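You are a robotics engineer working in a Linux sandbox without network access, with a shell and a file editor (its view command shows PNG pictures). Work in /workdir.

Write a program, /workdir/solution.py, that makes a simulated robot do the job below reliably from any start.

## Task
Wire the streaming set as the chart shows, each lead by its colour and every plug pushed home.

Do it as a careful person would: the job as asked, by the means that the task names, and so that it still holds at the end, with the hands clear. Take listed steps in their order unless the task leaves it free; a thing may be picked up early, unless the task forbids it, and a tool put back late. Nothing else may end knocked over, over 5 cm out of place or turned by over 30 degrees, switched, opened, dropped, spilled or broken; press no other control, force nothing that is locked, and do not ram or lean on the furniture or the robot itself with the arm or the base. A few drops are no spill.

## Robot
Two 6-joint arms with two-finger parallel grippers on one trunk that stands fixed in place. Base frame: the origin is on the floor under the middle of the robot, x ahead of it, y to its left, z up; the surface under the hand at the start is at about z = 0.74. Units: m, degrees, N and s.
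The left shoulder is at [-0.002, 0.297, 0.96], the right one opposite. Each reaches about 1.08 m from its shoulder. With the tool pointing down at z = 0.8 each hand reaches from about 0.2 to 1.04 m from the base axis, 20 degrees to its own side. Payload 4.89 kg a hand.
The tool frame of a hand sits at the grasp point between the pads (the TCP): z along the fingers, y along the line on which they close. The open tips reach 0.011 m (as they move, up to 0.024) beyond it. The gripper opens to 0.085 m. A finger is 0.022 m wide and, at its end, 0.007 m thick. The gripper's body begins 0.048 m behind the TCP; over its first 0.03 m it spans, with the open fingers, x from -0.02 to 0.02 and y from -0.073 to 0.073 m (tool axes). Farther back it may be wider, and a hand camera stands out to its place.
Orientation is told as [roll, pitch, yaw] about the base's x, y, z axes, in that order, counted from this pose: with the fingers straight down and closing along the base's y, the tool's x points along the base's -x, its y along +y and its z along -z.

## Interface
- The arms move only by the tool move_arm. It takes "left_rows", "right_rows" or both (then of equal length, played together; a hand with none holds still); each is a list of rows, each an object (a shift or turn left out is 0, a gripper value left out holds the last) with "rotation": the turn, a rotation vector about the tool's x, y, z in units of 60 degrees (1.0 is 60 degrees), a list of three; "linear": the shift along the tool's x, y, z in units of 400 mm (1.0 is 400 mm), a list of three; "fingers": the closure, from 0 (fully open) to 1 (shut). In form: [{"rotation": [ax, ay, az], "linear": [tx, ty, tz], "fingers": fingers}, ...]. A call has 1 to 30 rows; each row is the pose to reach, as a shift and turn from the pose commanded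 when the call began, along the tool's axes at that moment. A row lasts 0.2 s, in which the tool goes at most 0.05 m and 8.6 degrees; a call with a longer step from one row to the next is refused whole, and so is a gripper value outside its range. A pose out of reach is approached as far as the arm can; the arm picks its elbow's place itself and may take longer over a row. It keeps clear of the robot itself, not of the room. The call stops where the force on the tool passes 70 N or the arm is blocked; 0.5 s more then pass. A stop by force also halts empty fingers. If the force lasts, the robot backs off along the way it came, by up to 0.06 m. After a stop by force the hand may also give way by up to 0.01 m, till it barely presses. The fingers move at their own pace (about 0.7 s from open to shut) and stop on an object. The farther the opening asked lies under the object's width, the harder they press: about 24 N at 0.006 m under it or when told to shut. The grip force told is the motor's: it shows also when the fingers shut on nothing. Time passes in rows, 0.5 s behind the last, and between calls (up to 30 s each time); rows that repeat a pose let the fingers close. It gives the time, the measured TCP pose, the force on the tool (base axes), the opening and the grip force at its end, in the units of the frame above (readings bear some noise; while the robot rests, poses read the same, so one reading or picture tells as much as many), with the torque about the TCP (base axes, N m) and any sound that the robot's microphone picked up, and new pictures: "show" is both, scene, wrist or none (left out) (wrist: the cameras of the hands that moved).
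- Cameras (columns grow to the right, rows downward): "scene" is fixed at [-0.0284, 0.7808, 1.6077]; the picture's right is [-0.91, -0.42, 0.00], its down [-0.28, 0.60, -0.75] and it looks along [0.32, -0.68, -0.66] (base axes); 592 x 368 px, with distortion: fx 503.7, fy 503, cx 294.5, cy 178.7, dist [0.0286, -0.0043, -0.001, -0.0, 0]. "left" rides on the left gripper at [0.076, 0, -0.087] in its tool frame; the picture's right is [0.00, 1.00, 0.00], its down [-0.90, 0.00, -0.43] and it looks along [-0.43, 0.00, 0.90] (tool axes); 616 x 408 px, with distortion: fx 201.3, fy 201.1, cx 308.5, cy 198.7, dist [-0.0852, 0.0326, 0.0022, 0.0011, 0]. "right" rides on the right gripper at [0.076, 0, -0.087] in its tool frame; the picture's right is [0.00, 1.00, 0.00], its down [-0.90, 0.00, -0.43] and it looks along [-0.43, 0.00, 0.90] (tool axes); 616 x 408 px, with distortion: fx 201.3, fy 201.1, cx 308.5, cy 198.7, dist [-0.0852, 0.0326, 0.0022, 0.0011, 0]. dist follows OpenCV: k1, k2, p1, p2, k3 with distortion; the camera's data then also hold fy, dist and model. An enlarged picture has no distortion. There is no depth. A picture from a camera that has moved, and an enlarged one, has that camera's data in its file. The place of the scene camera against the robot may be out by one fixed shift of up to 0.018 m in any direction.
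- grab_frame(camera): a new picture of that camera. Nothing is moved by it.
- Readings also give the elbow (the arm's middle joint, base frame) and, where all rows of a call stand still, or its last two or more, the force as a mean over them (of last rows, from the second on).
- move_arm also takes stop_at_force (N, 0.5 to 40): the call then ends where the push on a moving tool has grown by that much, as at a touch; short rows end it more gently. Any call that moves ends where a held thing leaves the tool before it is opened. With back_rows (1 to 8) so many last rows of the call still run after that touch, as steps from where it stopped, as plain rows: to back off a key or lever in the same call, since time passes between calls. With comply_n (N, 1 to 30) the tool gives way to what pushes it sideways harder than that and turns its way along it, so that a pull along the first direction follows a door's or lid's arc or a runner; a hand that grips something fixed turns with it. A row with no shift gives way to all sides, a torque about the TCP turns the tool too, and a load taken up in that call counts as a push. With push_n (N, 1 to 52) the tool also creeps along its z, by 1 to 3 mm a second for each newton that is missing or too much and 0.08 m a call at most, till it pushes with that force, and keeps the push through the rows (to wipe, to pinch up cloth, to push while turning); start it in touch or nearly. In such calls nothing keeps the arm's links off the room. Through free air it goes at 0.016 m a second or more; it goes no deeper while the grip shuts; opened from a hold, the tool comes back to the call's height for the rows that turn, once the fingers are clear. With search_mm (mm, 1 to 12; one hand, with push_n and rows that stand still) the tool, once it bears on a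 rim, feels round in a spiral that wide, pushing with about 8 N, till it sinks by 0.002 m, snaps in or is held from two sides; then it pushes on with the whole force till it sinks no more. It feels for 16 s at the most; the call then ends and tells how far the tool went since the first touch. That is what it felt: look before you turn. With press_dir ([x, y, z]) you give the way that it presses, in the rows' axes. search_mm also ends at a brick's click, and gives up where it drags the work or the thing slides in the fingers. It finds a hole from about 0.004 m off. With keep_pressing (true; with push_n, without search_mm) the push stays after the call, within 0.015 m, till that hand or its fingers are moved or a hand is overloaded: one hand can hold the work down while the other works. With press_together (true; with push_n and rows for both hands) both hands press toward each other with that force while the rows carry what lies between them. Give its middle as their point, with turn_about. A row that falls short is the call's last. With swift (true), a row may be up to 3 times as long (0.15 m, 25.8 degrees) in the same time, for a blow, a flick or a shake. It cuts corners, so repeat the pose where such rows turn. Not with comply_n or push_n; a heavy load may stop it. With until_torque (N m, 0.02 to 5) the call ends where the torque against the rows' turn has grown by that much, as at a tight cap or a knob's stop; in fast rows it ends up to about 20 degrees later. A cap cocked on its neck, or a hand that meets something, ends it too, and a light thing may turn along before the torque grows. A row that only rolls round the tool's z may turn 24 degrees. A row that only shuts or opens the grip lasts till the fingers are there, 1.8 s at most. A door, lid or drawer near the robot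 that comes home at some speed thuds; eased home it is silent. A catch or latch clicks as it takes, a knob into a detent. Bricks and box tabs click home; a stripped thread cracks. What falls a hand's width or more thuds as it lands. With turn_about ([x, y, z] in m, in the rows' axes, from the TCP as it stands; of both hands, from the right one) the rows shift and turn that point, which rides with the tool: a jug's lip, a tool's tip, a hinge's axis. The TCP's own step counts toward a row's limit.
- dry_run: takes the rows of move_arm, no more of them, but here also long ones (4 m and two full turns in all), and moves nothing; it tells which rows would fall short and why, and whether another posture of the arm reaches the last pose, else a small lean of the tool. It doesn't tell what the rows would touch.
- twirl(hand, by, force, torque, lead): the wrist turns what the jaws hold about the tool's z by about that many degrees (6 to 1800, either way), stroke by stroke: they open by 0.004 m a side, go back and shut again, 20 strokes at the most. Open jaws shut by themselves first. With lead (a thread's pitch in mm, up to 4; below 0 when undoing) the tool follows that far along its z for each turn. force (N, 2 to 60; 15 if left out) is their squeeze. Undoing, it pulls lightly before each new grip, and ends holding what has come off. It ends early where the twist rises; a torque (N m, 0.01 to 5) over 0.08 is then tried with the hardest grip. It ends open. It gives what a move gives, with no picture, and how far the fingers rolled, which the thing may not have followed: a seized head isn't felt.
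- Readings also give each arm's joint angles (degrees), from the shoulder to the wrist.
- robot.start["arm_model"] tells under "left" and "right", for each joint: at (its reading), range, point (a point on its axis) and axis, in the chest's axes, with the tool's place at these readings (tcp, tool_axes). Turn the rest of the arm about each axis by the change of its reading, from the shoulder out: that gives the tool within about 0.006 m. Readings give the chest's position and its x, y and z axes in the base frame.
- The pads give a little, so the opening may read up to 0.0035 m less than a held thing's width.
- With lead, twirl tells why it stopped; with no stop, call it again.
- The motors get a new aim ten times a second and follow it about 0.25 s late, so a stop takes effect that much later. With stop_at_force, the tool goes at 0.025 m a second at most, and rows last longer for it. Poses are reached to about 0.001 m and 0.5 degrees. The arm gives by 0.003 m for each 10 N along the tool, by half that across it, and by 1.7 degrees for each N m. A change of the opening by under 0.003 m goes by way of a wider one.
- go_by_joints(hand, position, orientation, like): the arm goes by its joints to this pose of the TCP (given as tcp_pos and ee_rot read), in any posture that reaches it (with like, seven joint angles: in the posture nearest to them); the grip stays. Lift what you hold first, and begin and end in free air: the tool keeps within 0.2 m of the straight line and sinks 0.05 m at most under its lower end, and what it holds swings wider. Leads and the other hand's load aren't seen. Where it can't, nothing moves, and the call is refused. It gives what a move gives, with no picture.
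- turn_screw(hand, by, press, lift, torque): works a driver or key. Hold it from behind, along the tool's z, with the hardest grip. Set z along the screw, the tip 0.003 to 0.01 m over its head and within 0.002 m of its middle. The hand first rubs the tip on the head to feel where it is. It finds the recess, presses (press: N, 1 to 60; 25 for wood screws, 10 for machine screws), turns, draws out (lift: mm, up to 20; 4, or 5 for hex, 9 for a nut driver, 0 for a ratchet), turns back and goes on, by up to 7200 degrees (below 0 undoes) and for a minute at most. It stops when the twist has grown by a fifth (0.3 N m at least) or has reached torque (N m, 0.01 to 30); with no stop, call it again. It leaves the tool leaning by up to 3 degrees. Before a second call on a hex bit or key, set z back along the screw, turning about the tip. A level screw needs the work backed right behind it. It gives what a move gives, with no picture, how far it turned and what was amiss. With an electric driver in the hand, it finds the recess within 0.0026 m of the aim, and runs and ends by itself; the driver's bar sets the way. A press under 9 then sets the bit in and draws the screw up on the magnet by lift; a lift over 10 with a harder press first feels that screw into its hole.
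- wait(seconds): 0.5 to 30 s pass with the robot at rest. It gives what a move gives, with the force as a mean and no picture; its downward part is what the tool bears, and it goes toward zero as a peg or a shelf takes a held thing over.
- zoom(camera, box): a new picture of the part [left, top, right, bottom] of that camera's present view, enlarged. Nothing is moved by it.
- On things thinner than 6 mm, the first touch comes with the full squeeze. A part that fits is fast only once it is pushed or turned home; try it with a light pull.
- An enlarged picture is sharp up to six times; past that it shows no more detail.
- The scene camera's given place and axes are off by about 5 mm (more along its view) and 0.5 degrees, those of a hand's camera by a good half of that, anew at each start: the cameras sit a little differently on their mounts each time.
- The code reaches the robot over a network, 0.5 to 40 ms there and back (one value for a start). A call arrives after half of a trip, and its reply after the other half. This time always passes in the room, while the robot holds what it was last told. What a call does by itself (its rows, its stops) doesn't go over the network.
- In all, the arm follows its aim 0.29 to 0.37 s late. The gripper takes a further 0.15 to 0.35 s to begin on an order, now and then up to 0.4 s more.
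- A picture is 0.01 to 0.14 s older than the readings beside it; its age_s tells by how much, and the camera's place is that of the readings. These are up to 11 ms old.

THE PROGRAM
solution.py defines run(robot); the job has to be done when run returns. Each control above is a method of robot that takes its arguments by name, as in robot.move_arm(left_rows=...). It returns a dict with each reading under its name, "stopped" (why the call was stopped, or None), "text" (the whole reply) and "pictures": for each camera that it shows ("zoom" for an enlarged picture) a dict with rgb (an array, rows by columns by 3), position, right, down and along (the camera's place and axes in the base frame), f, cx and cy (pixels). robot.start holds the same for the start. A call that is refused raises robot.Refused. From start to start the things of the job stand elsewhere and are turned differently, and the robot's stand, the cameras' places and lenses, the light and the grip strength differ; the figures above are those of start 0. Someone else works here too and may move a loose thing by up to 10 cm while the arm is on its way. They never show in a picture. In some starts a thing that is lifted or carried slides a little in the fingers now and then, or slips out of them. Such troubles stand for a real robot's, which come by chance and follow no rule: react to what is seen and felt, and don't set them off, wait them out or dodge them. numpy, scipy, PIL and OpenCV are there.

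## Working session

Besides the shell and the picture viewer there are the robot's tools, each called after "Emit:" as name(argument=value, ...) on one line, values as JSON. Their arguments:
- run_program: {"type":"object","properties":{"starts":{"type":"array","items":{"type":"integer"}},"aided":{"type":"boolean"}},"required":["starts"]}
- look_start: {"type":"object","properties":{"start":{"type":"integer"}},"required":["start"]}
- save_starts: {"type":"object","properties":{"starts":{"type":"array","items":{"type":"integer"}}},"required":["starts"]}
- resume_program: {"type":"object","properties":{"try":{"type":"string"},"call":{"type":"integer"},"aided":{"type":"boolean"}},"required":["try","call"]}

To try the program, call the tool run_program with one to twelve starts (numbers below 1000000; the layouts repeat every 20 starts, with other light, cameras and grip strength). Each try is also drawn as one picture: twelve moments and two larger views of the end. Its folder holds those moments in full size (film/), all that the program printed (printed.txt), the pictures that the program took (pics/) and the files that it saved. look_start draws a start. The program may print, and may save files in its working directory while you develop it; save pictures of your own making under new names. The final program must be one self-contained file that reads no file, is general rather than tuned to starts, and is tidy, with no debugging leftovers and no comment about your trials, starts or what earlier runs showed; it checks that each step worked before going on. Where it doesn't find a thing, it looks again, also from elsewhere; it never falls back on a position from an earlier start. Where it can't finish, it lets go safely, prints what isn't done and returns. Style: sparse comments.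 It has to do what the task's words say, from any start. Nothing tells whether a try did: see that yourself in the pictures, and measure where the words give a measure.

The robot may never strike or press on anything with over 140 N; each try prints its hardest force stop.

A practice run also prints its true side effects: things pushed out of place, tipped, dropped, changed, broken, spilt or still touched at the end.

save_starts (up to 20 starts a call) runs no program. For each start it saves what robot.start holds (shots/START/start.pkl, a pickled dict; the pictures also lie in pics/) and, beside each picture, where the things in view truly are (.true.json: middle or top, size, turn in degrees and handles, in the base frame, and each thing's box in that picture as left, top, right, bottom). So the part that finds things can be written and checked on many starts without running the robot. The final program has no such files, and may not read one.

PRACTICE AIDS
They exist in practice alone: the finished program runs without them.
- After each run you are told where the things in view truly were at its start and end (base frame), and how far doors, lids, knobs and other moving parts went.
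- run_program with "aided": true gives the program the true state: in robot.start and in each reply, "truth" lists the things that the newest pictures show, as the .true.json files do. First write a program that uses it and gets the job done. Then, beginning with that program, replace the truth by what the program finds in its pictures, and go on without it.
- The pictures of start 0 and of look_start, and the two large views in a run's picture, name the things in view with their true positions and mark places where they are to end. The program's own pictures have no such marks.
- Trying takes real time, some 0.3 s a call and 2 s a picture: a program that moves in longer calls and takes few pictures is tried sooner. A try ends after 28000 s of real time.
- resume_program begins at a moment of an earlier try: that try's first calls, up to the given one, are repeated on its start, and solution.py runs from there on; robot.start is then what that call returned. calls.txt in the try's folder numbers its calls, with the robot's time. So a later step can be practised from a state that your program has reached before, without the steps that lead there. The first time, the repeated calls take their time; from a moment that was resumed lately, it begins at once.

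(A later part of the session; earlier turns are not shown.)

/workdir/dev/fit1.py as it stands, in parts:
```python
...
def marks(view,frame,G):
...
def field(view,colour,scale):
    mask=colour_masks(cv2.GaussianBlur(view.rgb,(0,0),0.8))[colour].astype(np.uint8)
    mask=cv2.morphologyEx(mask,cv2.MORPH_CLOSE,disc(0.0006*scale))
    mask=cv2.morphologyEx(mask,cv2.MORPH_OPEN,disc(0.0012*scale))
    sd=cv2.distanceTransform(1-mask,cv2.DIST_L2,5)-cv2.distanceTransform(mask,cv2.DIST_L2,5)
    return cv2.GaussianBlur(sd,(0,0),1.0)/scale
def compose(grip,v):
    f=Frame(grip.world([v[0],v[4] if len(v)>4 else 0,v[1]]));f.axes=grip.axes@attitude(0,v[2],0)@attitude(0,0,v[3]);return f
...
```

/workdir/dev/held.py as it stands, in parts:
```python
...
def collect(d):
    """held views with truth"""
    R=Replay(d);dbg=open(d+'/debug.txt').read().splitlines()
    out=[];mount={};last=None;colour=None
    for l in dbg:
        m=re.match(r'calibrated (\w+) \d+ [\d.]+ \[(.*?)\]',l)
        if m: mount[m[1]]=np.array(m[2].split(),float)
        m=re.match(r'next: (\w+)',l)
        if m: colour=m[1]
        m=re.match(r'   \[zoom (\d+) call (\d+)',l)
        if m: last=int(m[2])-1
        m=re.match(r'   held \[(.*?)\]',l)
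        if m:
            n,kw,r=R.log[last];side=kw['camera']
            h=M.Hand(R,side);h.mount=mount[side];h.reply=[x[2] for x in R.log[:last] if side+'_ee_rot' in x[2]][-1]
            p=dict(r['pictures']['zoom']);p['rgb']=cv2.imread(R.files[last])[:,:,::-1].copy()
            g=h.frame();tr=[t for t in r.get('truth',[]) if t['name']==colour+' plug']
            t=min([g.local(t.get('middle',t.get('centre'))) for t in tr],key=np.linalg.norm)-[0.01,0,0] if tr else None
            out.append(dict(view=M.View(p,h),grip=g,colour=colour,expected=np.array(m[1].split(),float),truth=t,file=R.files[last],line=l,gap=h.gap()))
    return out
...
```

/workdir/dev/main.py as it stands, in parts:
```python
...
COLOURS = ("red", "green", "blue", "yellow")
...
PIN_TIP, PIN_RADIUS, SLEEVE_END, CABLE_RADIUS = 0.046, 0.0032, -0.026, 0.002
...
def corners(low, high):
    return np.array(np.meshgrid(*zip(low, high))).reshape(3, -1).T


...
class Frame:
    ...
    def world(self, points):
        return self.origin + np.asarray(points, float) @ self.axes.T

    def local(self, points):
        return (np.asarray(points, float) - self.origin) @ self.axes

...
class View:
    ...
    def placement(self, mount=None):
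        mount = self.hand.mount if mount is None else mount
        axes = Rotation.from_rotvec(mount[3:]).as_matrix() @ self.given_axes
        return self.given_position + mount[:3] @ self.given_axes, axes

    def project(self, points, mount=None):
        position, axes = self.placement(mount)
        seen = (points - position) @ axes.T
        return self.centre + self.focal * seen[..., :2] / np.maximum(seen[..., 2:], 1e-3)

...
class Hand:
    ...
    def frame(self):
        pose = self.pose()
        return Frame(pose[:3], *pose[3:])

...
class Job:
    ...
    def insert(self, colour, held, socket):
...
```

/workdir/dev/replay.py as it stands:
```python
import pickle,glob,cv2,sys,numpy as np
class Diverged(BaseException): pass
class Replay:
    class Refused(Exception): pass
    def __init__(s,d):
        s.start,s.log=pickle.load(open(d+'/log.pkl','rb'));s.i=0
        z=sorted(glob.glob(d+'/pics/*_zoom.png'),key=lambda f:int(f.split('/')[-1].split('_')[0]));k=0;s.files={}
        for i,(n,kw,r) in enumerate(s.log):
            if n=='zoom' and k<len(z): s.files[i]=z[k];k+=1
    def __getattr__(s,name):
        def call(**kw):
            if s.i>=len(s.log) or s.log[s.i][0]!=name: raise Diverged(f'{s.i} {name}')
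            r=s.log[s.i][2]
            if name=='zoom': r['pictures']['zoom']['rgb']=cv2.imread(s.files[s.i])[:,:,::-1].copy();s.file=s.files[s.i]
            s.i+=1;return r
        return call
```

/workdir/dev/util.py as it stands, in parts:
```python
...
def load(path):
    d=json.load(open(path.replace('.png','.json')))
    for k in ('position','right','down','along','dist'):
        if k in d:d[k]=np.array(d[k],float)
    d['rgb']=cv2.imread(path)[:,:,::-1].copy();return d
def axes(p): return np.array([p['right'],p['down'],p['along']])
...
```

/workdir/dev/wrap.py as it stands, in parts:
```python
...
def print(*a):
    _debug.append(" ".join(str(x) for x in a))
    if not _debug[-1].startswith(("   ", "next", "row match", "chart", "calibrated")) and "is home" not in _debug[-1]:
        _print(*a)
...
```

View /workdir/v/a.png

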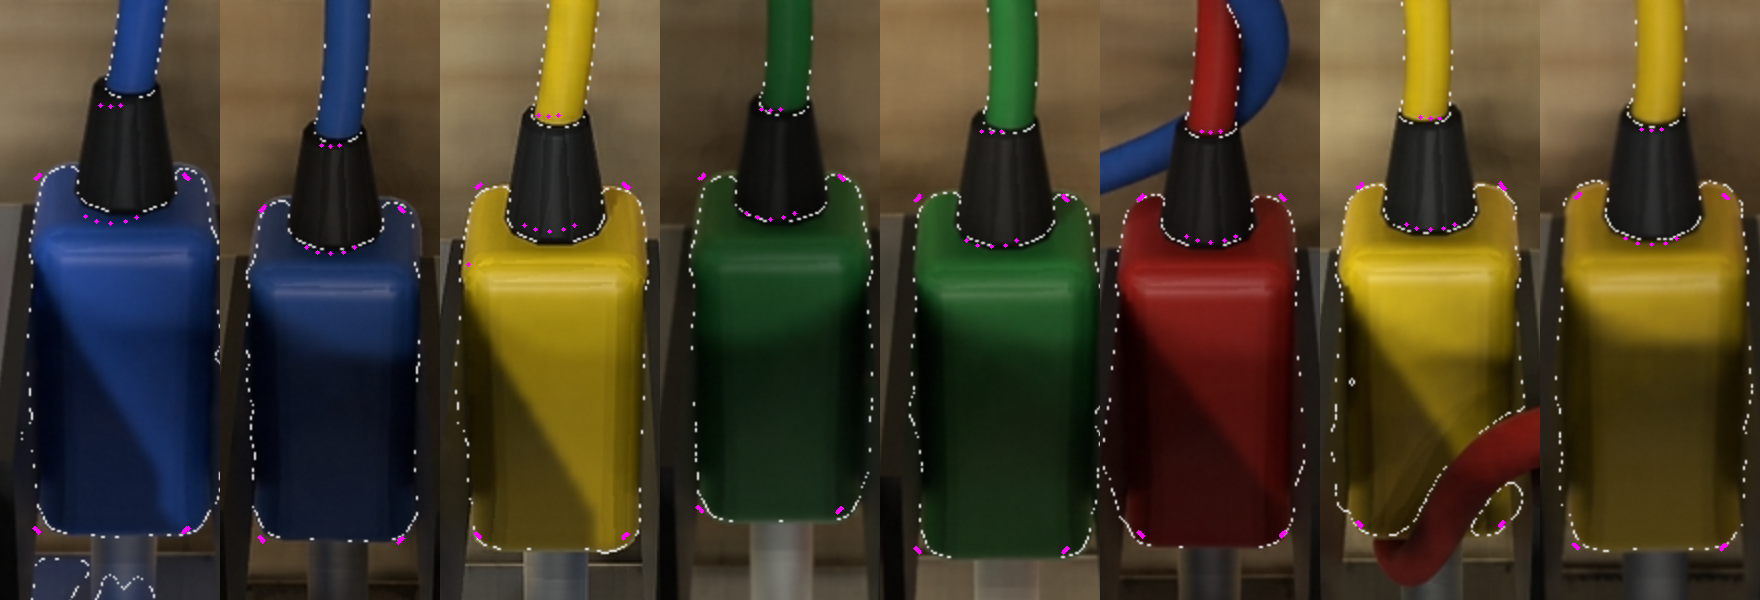

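```bash
cd /workdir && cat > /tmp/h2.py <<'E'
import sys;sys.path.insert(0,'dev');sys.path.insert(0,'.')
from fit1 import *
np.set_printoptions(suppress=True,precision=2,linewidth=200)
for d in ['runs/008_start2','runs/009_start4','runs/009_start9','runs/011_start10']:
  for o in collect(d):
    v=o['view'];g=o['grip']
    if o['truth'] is None: continue
    o['scale']=v.focal/np.linalg.norm(g.world(o['expected'])-v.given_position);sd=field(v,o['colour'],o['scale'])
    def res(p):
        m=marks(v,compose(g,p),G);return np.r_[map_coordinates(sd,m.T[::-1],order=1,mode='nearest')/0.0003,p[3]/10]
    t=o['truth']
    f=least_squares(res,[t[0],t[2],0,0,0],loss='cauchy',x_scale=[1e-3,1e-3,1,1,1e-3])
    print(d[5:],v.hand.side[0],o['colour'][0],g.local(v.given_position)*1000,g.local(v.placement()[0])*1000,'truth',t*1000,'dx,dz',(f.x[:2]-t[[0,2]])*1000,'p,r',f.x[2:4],'y',round(f.x[4]*1000,1),round(f.cost,1))
E
python3 /tmp/h2.py
```

```text
008_start2 l b [-76.05  -0.23  86.07] [-77.28  -0.93  84.93] truth [  3.03  -0.38 -18.78] dx,dz [ 2.79 -3.78] p,r [ 3.7  -1.02] y -0.4 3.4
008_start2 l b [-76.3   -0.43  86.37] [-77.53  -1.13  85.23] truth [  2.14   0.26 -17.04] dx,dz [ 3.32 -4.89] p,r [ 3.   -0.48] y -0.6 1.3
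008_start2 l r [-76.01  -0.5   86.24] [-77.23  -1.2   85.1 ] truth [  2.56  -0.47 -17.16] dx,dz [ 2.25 -3.88] p,r [ 2.16 -1.85] y -0.7 5.8
008_start2 l r [-76.3   -0.4   86.37] [-77.53  -1.1   85.23] truth [  2.54   0.43 -17.14] dx,dz [ 2.95 -3.53] p,r [ 2.1  -0.06] y -0.7 6.1
008_start2 l r [-76.1   -0.37  86.07] [-77.33  -1.07  84.93] truth [  3.53  -0.32 -20.65] dx,dz [ 2.27 -2.79] p,r [1.99 0.34] y -0.5 1.1
008_start2 l y [-76.1   -0.53  86.2 ] [-77.33  -1.23  85.06] truth [  3.1   -0.01 -18.5 ] dx,dz [ 2.54 -3.68] p,r [ 1.67 -0.94] y -0.7 2.2
008_start2 l y [-76.15  -0.49  86.37] [-77.38  -1.19  85.23] truth [  4.33  -0.27 -20.08] dx,dz [ 3.14 -4.14] p,r [ 3.6  -0.77] y -0.6 1.5
008_start2 l g [-76.55  -0.68  86.33] [-77.78  -1.38  85.19] truth [  1.06   0.3  -21.02] dx,dz [ 3.19 -4.1 ] p,r [ 2.56 -2.24] y -1.0 1.3
008_start2 l g [-76.14  -0.65  86.24] [-77.37  -1.35  85.1 ] truth [  0.37  -0.35 -19.62] dx,dz [ 3.16 -3.68] p,r [3.2  1.13] y -1.0 1.4
009_start4 l b [-76.2    0.48  86.47] [-77.54   1.39  89.04] truth [  2.93  -0.19 -19.55] dx,dz [ 3.67 -4.33] p,r [ 3.5  -1.01] y -0.1 2.4
009_start4 l b [-75.85   0.48  86.37] [-77.19   1.39  88.94] truth [  1.63   0.61 -17.68] dx,dz [ 4.31 -5.22] p,r [ 3.69 -1.38] y -0.1 1.1
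009_start4 l b [-76.1    0.32  86.1 ] [-77.44   1.22  88.67] truth [  1.6   -0.07 -17.9 ] dx,dz [ 4.04 -4.51] p,r [3.98 0.09] y -0.2 1.1
009_start4 l r [-76.2    0.42  85.9 ] [-77.54   1.32  88.47] truth [  2.6   -0.01 -19.  ] dx,dz [ 2.48 -3.7 ] p,r [ 2.62 -2.82] y -0.0 2.2
009_start4 l r [-76.15   0.05  86.03] [-77.49   0.95  88.61] truth [  2.16   0.03 -21.02] dx,dz [ 3.04 -3.71] p,r [ 2.54 -0.03] y -0.4 1.7
009_start4 l y [-75.8    0.15  86.3 ] [-77.14   1.05  88.88] truth [  0.9    0.39 -18.  ] dx,dz [ 2.9  -3.24] p,r [ 1.19 -1.64] y -0.1 4.3
009_start4 l y [-76.     0.23  86.27] [-77.34   1.13  88.84] truth [  2.93   0.15 -21.24] dx,dz [ 2.77 -3.64] p,r [ 2.37 -0.3 ] y -0.2 2.2
009_start4 r g [-76.95   0.23  86.67] [-80.3    1.04  93.93] truth [  2.73  -0.42 -17.88] dx,dz [ 1.81 -4.7 ] p,r [ 3.28 -2.24] y -0.4 1.5
009_start4 l g [-75.95   0.12  86.37] [-77.29   1.02  88.94] truth [  2.33  -0.17 -16.98] dx,dz [ 3.57 -4.53] p,r [3.12 0.45] y -0.5 2.1
009_start9 l b [-76.7    0.08  86.27] [-75.95  -0.32  85.85] truth [  3.94  -0.22 -18.55] dx,dz [ 2.87 -4.58] p,r [ 4.36 -0.03] y 0.0 3.2
009_start9 l b [-76.75   0.39  86.13] [-76.    -0.01  85.72] truth [  1.47   0.09 -17.82] dx,dz [ 3.36 -5.13] p,r [ 4.28 -1.05] y 0.3 3.3
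009_start9 l r [-76.45   0.18  86.17] [-75.7   -0.22  85.75] truth [  1.13   0.09 -16.88] dx,dz [ 2.47 -3.49] p,r [ 2.19 -1.98] y 0.2 2.8
009_start9 r r [-76.7   -0.57  86.5 ] [-77.57  -0.66  88.08] truth [  0.6   -0.22 -22.1 ] dx,dz [ 2.35 -2.61] p,r [1.99 0.47] y -0.6 3.1
009_start9 l y [-76.75  -0.05  86.1 ] [-76.    -0.45  85.68] truth [  3.1   -0.53 -18.73] dx,dz [ 2.24 -4.09] p,r [ 2.31 -0.2 ] y -0.0 3.9
009_start9 l y [-76.7    0.35  86.1 ] [-75.95  -0.05  85.68] truth [  3.4    0.57 -17.5 ] dx,dz [ 1.21 -3.1 ] p,r [ 1.22 -3.54] y 0.3 4.1
009_start9 r g [-76.5   -0.83  86.27] [-77.37  -0.93  87.85] truth [  3.84  -0.38 -17.65] dx,dz [ 3.06 -4.26] p,r [ 3.69 -1.13] y -0.7 1.9
009_start9 l g [-76.95   0.1   85.87] [-76.2   -0.3   85.45] truth [  2.73  -0.17 -18.68] dx,dz [ 3.36 -5.61] p,r [ 7.61 -1.07] y -0.2 2.4
011_start10 l b [-76.45  -0.27  85.7 ] [-71.91  -0.66  86.63] truth [  2.91  -0.05 -17.47] dx,dz [ 4.13 -6.02] p,r [2.91 0.12] y 0.3 2.1
011_start10 l b [-76.35  -0.13  85.77] [-71.81  -0.53  86.71] truth [  1.23   0.52 -19.38] dx,dz [ 4.37 -5.63] p,r [ 4.3 -1.7] y 0.5 1.4
011_start10 l y [-76.55  -0.15  86.07] [-72.01  -0.55  87.01] truth [  1.43  -0.57 -16.78] dx,dz [ 2.21 -4.  ] p,r [ 2.24 -1.5 ] y 0.5 2.4
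011_start10 l y [-76.6   -0.08  86.  ] [-72.06  -0.48  86.94] truth [ -8.7    0.19 -20.2 ] dx,dz [ 1.68 -3.52] p,r [3.31 0.32] y 0.3 12.8
011_start10 r r [-76.25   0.68  86.47] [-76.54   1.48  91.98] truth [  0.93  -0.19 -17.58] dx,dz [ 2.   -3.18] p,r [ 2.45 -3.2 ] y 0.9 3.8
011_start10 r r [-76.5    0.77  86.67] [-76.78   1.57  92.18] truth [  2.14   0.36 -18.84] dx,dz [ 3.18 -2.42] p,r [-7.63  0.8 ] y 1.0 3.4
011_start10 r g [-76.6    0.53  86.3 ] [-76.89   1.33  91.81] truth [  2.4   -0.22 -18.  ] dx,dz [ 4.03 -5.69] p,r [ 3.94 -0.69] y 0.9 1.8
011_start10 r g [-76.2    0.48  86.47] [-76.48   1.28  91.97] truth [  3.84  -0.05 -17.35] dx,dz [ 3.92 -6.07] p,r [ 3.89 -0.03] y 0.8 1.7
```

```bash
cd /workdir && cat > dev/fit2.py <<'E'
import sys;sys.path.insert(0,'dev');sys.path.insert(0,'.')
from fit1 import *
import fit1,pickle
np.set_printoptions(suppress=True,precision=2,linewidth=200)
def marks2(view,frame,g):
    half=np.array([g[0],g[1],g[1]]);r=g[2]
    eye=view.placement()[0]
    core=frame.world(corners(r-half,half-r))
    pix=view.project(core)
    rad=r*view.focal/np.linalg.norm(core-eye,axis=1)
    a=np.radians(np.arange(7.5,360,15));d=np.c_[np.cos(a),np.sin(a)]
    k=(d@pix.T+rad).argmax(axis=1)
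    body=pix[k]+d*rad[k,None]
    t=np.radians([-50,-25,0,25,50]);arc=np.c_[np.zeros(5),np.sin(t),np.cos(t)]
    notch=view.project(frame.world([-0.016,0,0]+g[3]*arc))
    junction=view.project(frame.world([g[4],0,0]+CABLE_RADIUS*arc[1:4]))
    return np.vstack([body,notch,junction])
def load_all():
    allo=[]
    for d in sorted(glob.glob('runs/009*')+glob.glob('runs/011*')+glob.glob('runs/008*')):
        allo+=collect(d)
    allo=[o for o in allo if o['truth'] is not None]
    for o in allo:
        v=o['view'];o['scale']=v.focal/np.linalg.norm(o['grip'].world(o['expected'])-v.given_position);o['sd']=field(v,o['colour'],o['scale'])
    return allo
if __name__=='__main__':
    allo=load_all()
    good=[o for o in allo if np.abs(o['truth']-o['expected']).max()<0.0018 and abs(o['gap']-0.016)<0.0005]
    g=np.array([0.016,0.008,0.0025,0.0042,-0.026])
    def r1(o,g,p):
        t=o['truth'];m=marks2(o['view'],compose(o['grip'],[t[0]+p[0],t[2],0,0,p[1]]),g)
        return map_coordinates(o['sd'],m.T[::-1],order=1,mode='nearest')/0.0003
    for it in range(4):
        for o in good: o['p']=least_squares(lambda p:np.r_[r1(o,g,p),p[0]/0.0005],[0,0],loss='cauchy',x_scale=1e-3).x
        f=least_squares(lambda g:np.ravel([r1(o,g,o['p']) for o in good]),g,loss='cauchy',x_scale=1e-3);g=f.x
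        print(g*1000,f.cost/len(good),np.mean([o['p'] for o in good],axis=0)*1000,np.std([o['p'] for o in good],axis=0)*1000)
    r=f.fun.reshape(len(good),-1)*0.3
    for c in COLOURS: print(c,np.median(r[[o['colour']==c for o in good]],axis=0))
E
python3 dev/fit2.py
```

```text
[ 15.55   7.79   2.43   3.62 -25.84] 12.617822516186216 [-0.13  0.16] [0.5  0.63]
[ 15.61   7.63   2.31   3.66 -25.78] 5.2463610044846085 [-0.1   0.21] [0.53 0.67]
[ 15.55   7.58   2.19   3.68 -25.76] 5.0943660720917485 [-0.11  0.22] [0.53 0.67]
[ 15.5    7.55   2.1    3.7  -25.74] 5.053513611276932 [-0.13  0.22] [0.53 0.67]
red [-0.18 -0.02 -0.04 -0.07 -0.07 -0.04 -0.01 -0.01 -0.04 -0.    0.04 -0.02 -0.33 -0.22 -0.13 -0.12 -0.1  -0.15 -0.09 -0.05 -0.04 -0.04 -0.12 -0.24  0.13  0.09 -0.    0.05  0.03  0.04 -0.01 -0.1 ]
green [-0.11  0.02  0.02 -0.01  0.04  0.01 -0.    0.04  0.04  0.15  0.21  0.11 -0.14 -0.07  0.04  0.02  0.01 -0.05  0.05  0.1   0.08  0.08  0.07  0.05 -0.02 -0.08 -0.13 -0.01  0.01  0.1   0.07 -0.04]
blue [-0.1   0.03  0.04  0.03  0.04  0.03  0.17  0.19  0.17  0.16  0.17  0.1  -0.02  0.01  0.08  0.08  0.06 -0.01  0.16  0.2   0.19  0.19  0.24  0.27 -0.05 -0.09 -0.23 -0.07 -0.02  0.12  0.03  0.01]
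yellow [-0.2  -0.02  0.12 -0.02 -0.12 -0.15  0.07  0.1   0.07  0.09  0.09 -0.01 -0.38 -0.26 -0.19 -0.16 -0.14 -0.18 -0.01  0.   -0.04 -0.03 -0.09 -0.17  0.09  0.1  -0.02  0.08  0.08 -0.03 -0.09 -0.17]
```

```bash
cd /workdir && sed -i "s/out.append(dict(view=M.View(p,h)/tt=min(tr,key=lambda t:np.linalg.norm(g.local(t['centre']))) if tr else None\n            out.append(dict(tt=tt,view=M.View(p,h)/" dev/held.py && cat > dev/fit3.py <<'E'
import sys;sys.path.insert(0,'dev');sys.path.insert(0,'.')
from fit2 import *
g=np.array([0.0155,0.00755,0.0021,0.0037,-0.0257])
def estimate(o,sx=0.006,sz=0.003,sp=3.):
    e=o['expected'];v=o['view']
    def res(p):
        m=marks2(v,compose(o['grip'],p),g)
        return np.r_[map_coordinates(o['sd'],m.T[::-1],order=1,mode='nearest')/0.0003*W,(p[0]-e[0])/sx,(p[1]-e[2])/sz,p[2]/sp,p[3]/8,p[4]/0.001]
    starts=[np.array([e[0]+x,e[2]+z,p,0,0]) for x in np.arange(-0.015,0.0151,0.003) for z in (-0.005,0,0.006,0.012) for p in (-24,-12,0,12,24)]
    starts.sort(key=lambda p:np.log1p((res(p)/3)**2).sum())
    fits=[least_squares(res,p,loss='cauchy',x_scale=[1e-3,1e-3,1,1,1e-3]) for p in starts[:4]]
    return min(fits,key=lambda f:f.cost)
W=np.r_[np.full(24,0.6),np.full(5,0.7),np.full(3,0.9)]
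if __name__=='__main__':
    allo=load_all();errs=[];t0=time.time()
    for k,o in enumerate(allo):
        f=estimate(o);t=o['truth'];fr=compose(o['grip'],f.x)
        mid=fr.world([0.01,0,0]);err=(mid-o['tt']['centre'])@o['grip'].axes
        pitch=np.degrees(np.arcsin(-fr.axes[2,0]));tp=o['tt']['tilt']-90
        errs.append(np.r_[err*1000,abs(pitch)-abs(tp),f.cost])
        if abs(err).max()>0.0017 or abs(abs(pitch)-abs(tp))>2.5 or np.abs(t-o['expected']).max()>0.004 or f.cost>4:
            print(k,o['file'][5:],o['colour'],'dev',(t-o['expected'])*1000,'err',err*1000,'pitch',round(pitch,1),tp,'roll',round(f.x[3]),'cost',round(f.cost,1),'bad',(abs(f.fun[:32]/W)>2.5).sum())
    errs=np.array(errs);print(np.median(errs,axis=0),np.percentile(abs(errs),80,axis=0),(time.time()-t0)/len(allo))
E
python3 dev/fit3.py
```

```text
14 008_start3/pics/059_zoom.png blue dev [-0.34  0.48  1.28] err [ 0.79  0.03 -1.85] pitch -1.1 0 roll 0 cost 1.4 bad 0
27 008_start5/pics/143_zoom.png red dev [ 0.04 -0.13  1.49] err [-1.05  0.4  -0.43] pitch 0.4 0 roll 0 cost 8.9 bad 3
28 008_start6/pics/035_zoom.png blue dev [ 0.2  -1.26 -0.11] err [ 0.34  0.87 -0.16] pitch -0.6 0 roll -15 cost 4.9 bad 4
41 009_start1/pics/157_zoom.png yellow dev [-4.24 -0.1   0.48] err [-0.58  1.37  0.34] pitch -0.2 0 roll -2 cost 3.2 bad 1
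43 009_start1/pics/212_zoom.png green dev [10.54 -1.26 -7.46] err [-3.17  0.8   2.25] pitch 37.8 -3 roll 5 cost 21.7 bad 10
49 009_start10/pics/157_zoom.png yellow dev [-11.51  -0.28   1.19] err [-1.13  0.39  0.7 ] pitch 0.8 -1 roll 0 cost 11.2 bad 3
50 009_start10/pics/182_zoom.png yellow dev [-4.41 -0.31 14.59] err [-1.26  0.5   0.01] pitch -5.6 7 roll -2 cost 4.8 bad 0
51 009_start10/pics/204_zoom.png yellow dev [ 1.26 -0.43 14.83] err [-0.54  1.29  1.16] pitch -5.7 7 roll 0 cost 3.3 bad 0
52 009_start10/pics/228_zoom.png yellow dev [-2.89  0.15 15.62] err [-1.4   0.97  1.3 ] pitch -8.3 10 roll -4 cost 5.3 bad 0
53 009_start10/pics/253_zoom.png yellow dev [-2.14 -0.08  9.17] err [-1.12  0.16  0.3 ] pitch -3.0 6 roll 0 cost 2.8 bad 0
54 009_start10/pics/273_zoom.png yellow dev [-0.6   0.35 15.  ] err [-0.65 -0.31  0.25] pitch -6.9 9 roll -3 cost 3.4 bad 0
55 009_start10/pics/295_zoom.png yellow dev [-0.29 -0.27 16.42] err [-0.42  1.24  1.17] pitch -6.3 7 roll -1 cost 3.9 bad 0
56 009_start10/pics/318_zoom.png yellow dev [-2.72  0.4   9.18] err [-0.63  0.64  1.05] pitch -10.0 12 roll -3 cost 5.1 bad 0
74 009_start12/pics/219_zoom.png yellow dev [-4.59  0.45  1.02] err [-0.85  0.62 -0.49] pitch 1.6 -1 roll -3 cost 5.8 bad 3
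77 009_start12/pics/279_zoom.png yellow dev [-1.09  0.39  1.19] err [-0.5   0.65 -0.69] pitch 0.7 0 roll -2 cost 11.6 bad 6
78 009_start12/pics/299_zoom.png yellow dev [ -5.3   -0.15 -11.67] err [ 16.01   0.39 -23.12] pitch 22.5 -39 roll 1 cost 15.9 bad 7
82 009_start3/pics/146_zoom.png yellow dev [-1.19  0.05  0.45] err [-2.34  0.22  2.24] pitch 1.4 0 roll 2 cost 2.7 bad 0
84 009_start3/pics/188_zoom.png red dev [-8.77  0.19  0.79] err [-0.63 -0.32  0.32] pitch 0.6 0 roll 2 cost 1.6 bad 0
87 009_start3/pics/258_zoom.png red dev [-1.2   0.28  4.6 ] err [-1.88 -0.25  1.31] pitch -5.5 8 roll 2 cost 3.5 bad 0
88 009_start3/pics/278_zoom.png red dev [-0.99  0.06  8.81] err [-1.49  0.31  1.16] pitch -9.9 11 roll 0 cost 3.4 bad 0
105 009_start5/pics/159_zoom.png red dev [-2.3  -0.01  1.3 ] err [-1.15  0.54 -0.13] pitch 0.5 0 roll 0 cost 8.5 bad 3
114 009_start7/pics/261_zoom.png yellow dev [ -7.94   0.12 -12.36] err [ 16.03   0.38 -21.81] pitch 1.3 -42 roll 13 cost 27.7 bad 13
117 009_start8/pics/097_zoom.png red dev [ 0.1   0.16 -0.2 ] err [-0.05 -0.76  2.14] pitch 0.1 0 roll -1 cost 1.3 bad 0
118 009_start8/pics/121_zoom.png red dev [-1.2  -0.52 -0.1 ] err [-1.74 -0.51  0.9 ] pitch 0.8 0 roll 1 cost 1.1 bad 0
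119 009_start8/pics/142_zoom.png red dev [ 0.37 -0.17  0.21] err [-2.47 -0.38  1.37] pitch 1.4 0 roll 0 cost 1.1 bad 0
127 009_start9/pics/174_zoom.png yellow dev [-1.    0.57  1.2 ] err [-1.76 -0.35  0.77] pitch 1.6 0 roll -3 cost 1.6 bad 0
130 011_start10/pics/049_zoom.png blue dev [-0.69 -0.05  1.43] err [ 1.27  0.37 -1.8 ] pitch -0.5 0 roll 0 cost 0.4 bad 0
133 011_start10/pics/125_zoom.png yellow dev [-11.7    0.19   1.1 ] err [-0.4   0.16  0.31] pitch -0.0 0 roll -1 cost 11.4 bad 3
144 011_start12/pics/231_zoom.png green dev [ 0.5  -1.35  0.4 ] err [-0.26  0.5  -0.55] pitch -1.2 0 roll 1 cost 15.2 bad 8
153 011_start7/pics/167_zoom.png red dev [-1.49  1.5   0.76] err [ 2.91 -0.15  4.75] pitch -18.1 1 roll -6 cost 14.3 bad 8
[-0.26  0.22  0.09  0.53  1.25] [1.08 0.97 1.05 1.08 2.55] 0.10446876932860939
```

```bash
cd /workdir && cat dev/e1.py | head -50; grep -h "plug: " runs/00[789]*/debug.txt | sed 's/^[a-z]* plug: //' | sort | uniq -c; python3 - <<'E'
import pickle
s,log=pickle.load(open('runs/011_start12/log.pkl','rb'))
for n,kw,r in log[38:47]:
    if n=='move_arm': print({k:v for k,v in kw.items() if 'rows' not in k},'|',[k for k in r if not k.startswith(('left','right','chest'))],r['stopped'],[l for l in r['text'].splitlines() if not l.startswith(('left','right','chest','time'))])
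E
```

```text
def run(robot):
    job = Job(robot)
    job.hands[1].park(); job.hands[0].park()
    job.find_row(); job.chart = ('red', 'green', 'green', 'red', 'yellow', 'blue', 'blue', 'yellow')
    seen = job.survey()
    plug = min([p for p, _ in seen if p.colour == 'yellow'], key=lambda p: job.row.local(p.frame.origin)[1])
    held = job.pick(plug); job.carry(held, 7)
    hand = job.hand; y = job.socket_y[7]
    def state(tag):
        hand.look(hand.frame().world(held + corners((-0.034, -0.012, -0.008), (0.05, 0.012, 0.008))))
        tip = job.row.local(hand.frame().world(held + [PIN_TIP, 0, 0])) - [0, y, SOCKET_Z]
        t = hand.reply['text'].splitlines()
        print('   ', tag, 'tip', (tip * 1000).round(1), 'F', hand.force(), 'gap', hand.gap(), 't', hand.reply['time_s'], hand.reply['stopped'], [l for l in t if not l.startswith(('left', 'right', 'chest', 'time'))])
    mode = int(robot.start['left_tcp_pos'][0] * 1e4) % 2
    for dy, dz, how in [(0, 0, 's'), (0.002, 0, 'c'), (0, -0.002, 'c'), (0.003, 0, 'c'), (0.003, 0, 's'), (0, 0.003, 's'), (0, -0.0045, 's'), (-0.004, 0.003, 's'), (0.0, 0.007, 's')]:
        at = lambda d: job.pose_for(held, 0, np.array([d, y + dy, SOCKET_Z + dz]))
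        hand.go(at(-0.014), settle=1); hand.go(at(-0.004), settle=2)
        print('   TEST', dy, dz, how)
        if how == 's':
            hand.follow(hand.aim, settle=1, push_n=20, search_mm=8, press_dir=[-1, 0, 0])
        else:
            hand.follow(at(0.012), step=0.003, comply_n=3, stop_at_force=16)
        state('in')
        hand.aim = hand.pose()
        back = hand.pose(); back[:3] += job.row.axes[:, 0] * (-0.012 - job.row.local(hand.frame().world(held + [PIN_TIP, 0, 0]))[0])
        first = hand.aim + (back - hand.aim) * 0.004 / np.linalg.norm((back - hand.aim)[:3])
        hand.follow(first, settle=2)
        print('    pull 4mm', hand.force())
        hand.follow(back, step=0.005, settle=2)
        state('out')
    hand.go(at(-0.06)); job.set_down(); job.let_go()
      2 no way to the plug
     14 the fingers met something
      1 the fingers missed the plug
     15 the pin did not enter
     11 the plug did not snap in
      1 the plug is not seen in the fingers
      1 the plug sits askew
      1 the plug slipped
{} | ['stopped', 'text', 'time_s', 'truth', 'pictures'] None []
{'push_n': 20, 'search_mm': 8, 'press_dir': [-1, 0, 0]} | ['stopped', 'text', 'time_s', 'the left tool went since the first touch', 'stopped in row 2 (left hand)', 'truth', 'pictures'] stopped in row 2 (left hand): it sank and bears again, or is held from two sides; the commanded pose is now the measured one ['the left tool went since the first touch: [0.0089, -0.0001, 0.0009]', 'stopped in row 2 (left hand): it sank and bears again, or is held from two sides; the commanded pose is now the measured one']
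{} | ['stopped', 'text', 'time_s', 'heard', 'truth', 'pictures'] None ['heard: snap']
{} | ['stopped', 'text', 'time_s', 'truth', 'pictures'] None []
{} | ['stopped', 'text', 'time_s', 'truth', 'pictures'] None []
{} | ['stopped', 'text', 'time_s', 'truth', 'pictures'] None []
{} | ['stopped', 'text', 'time_s', 'truth', 'pictures'] None []
```

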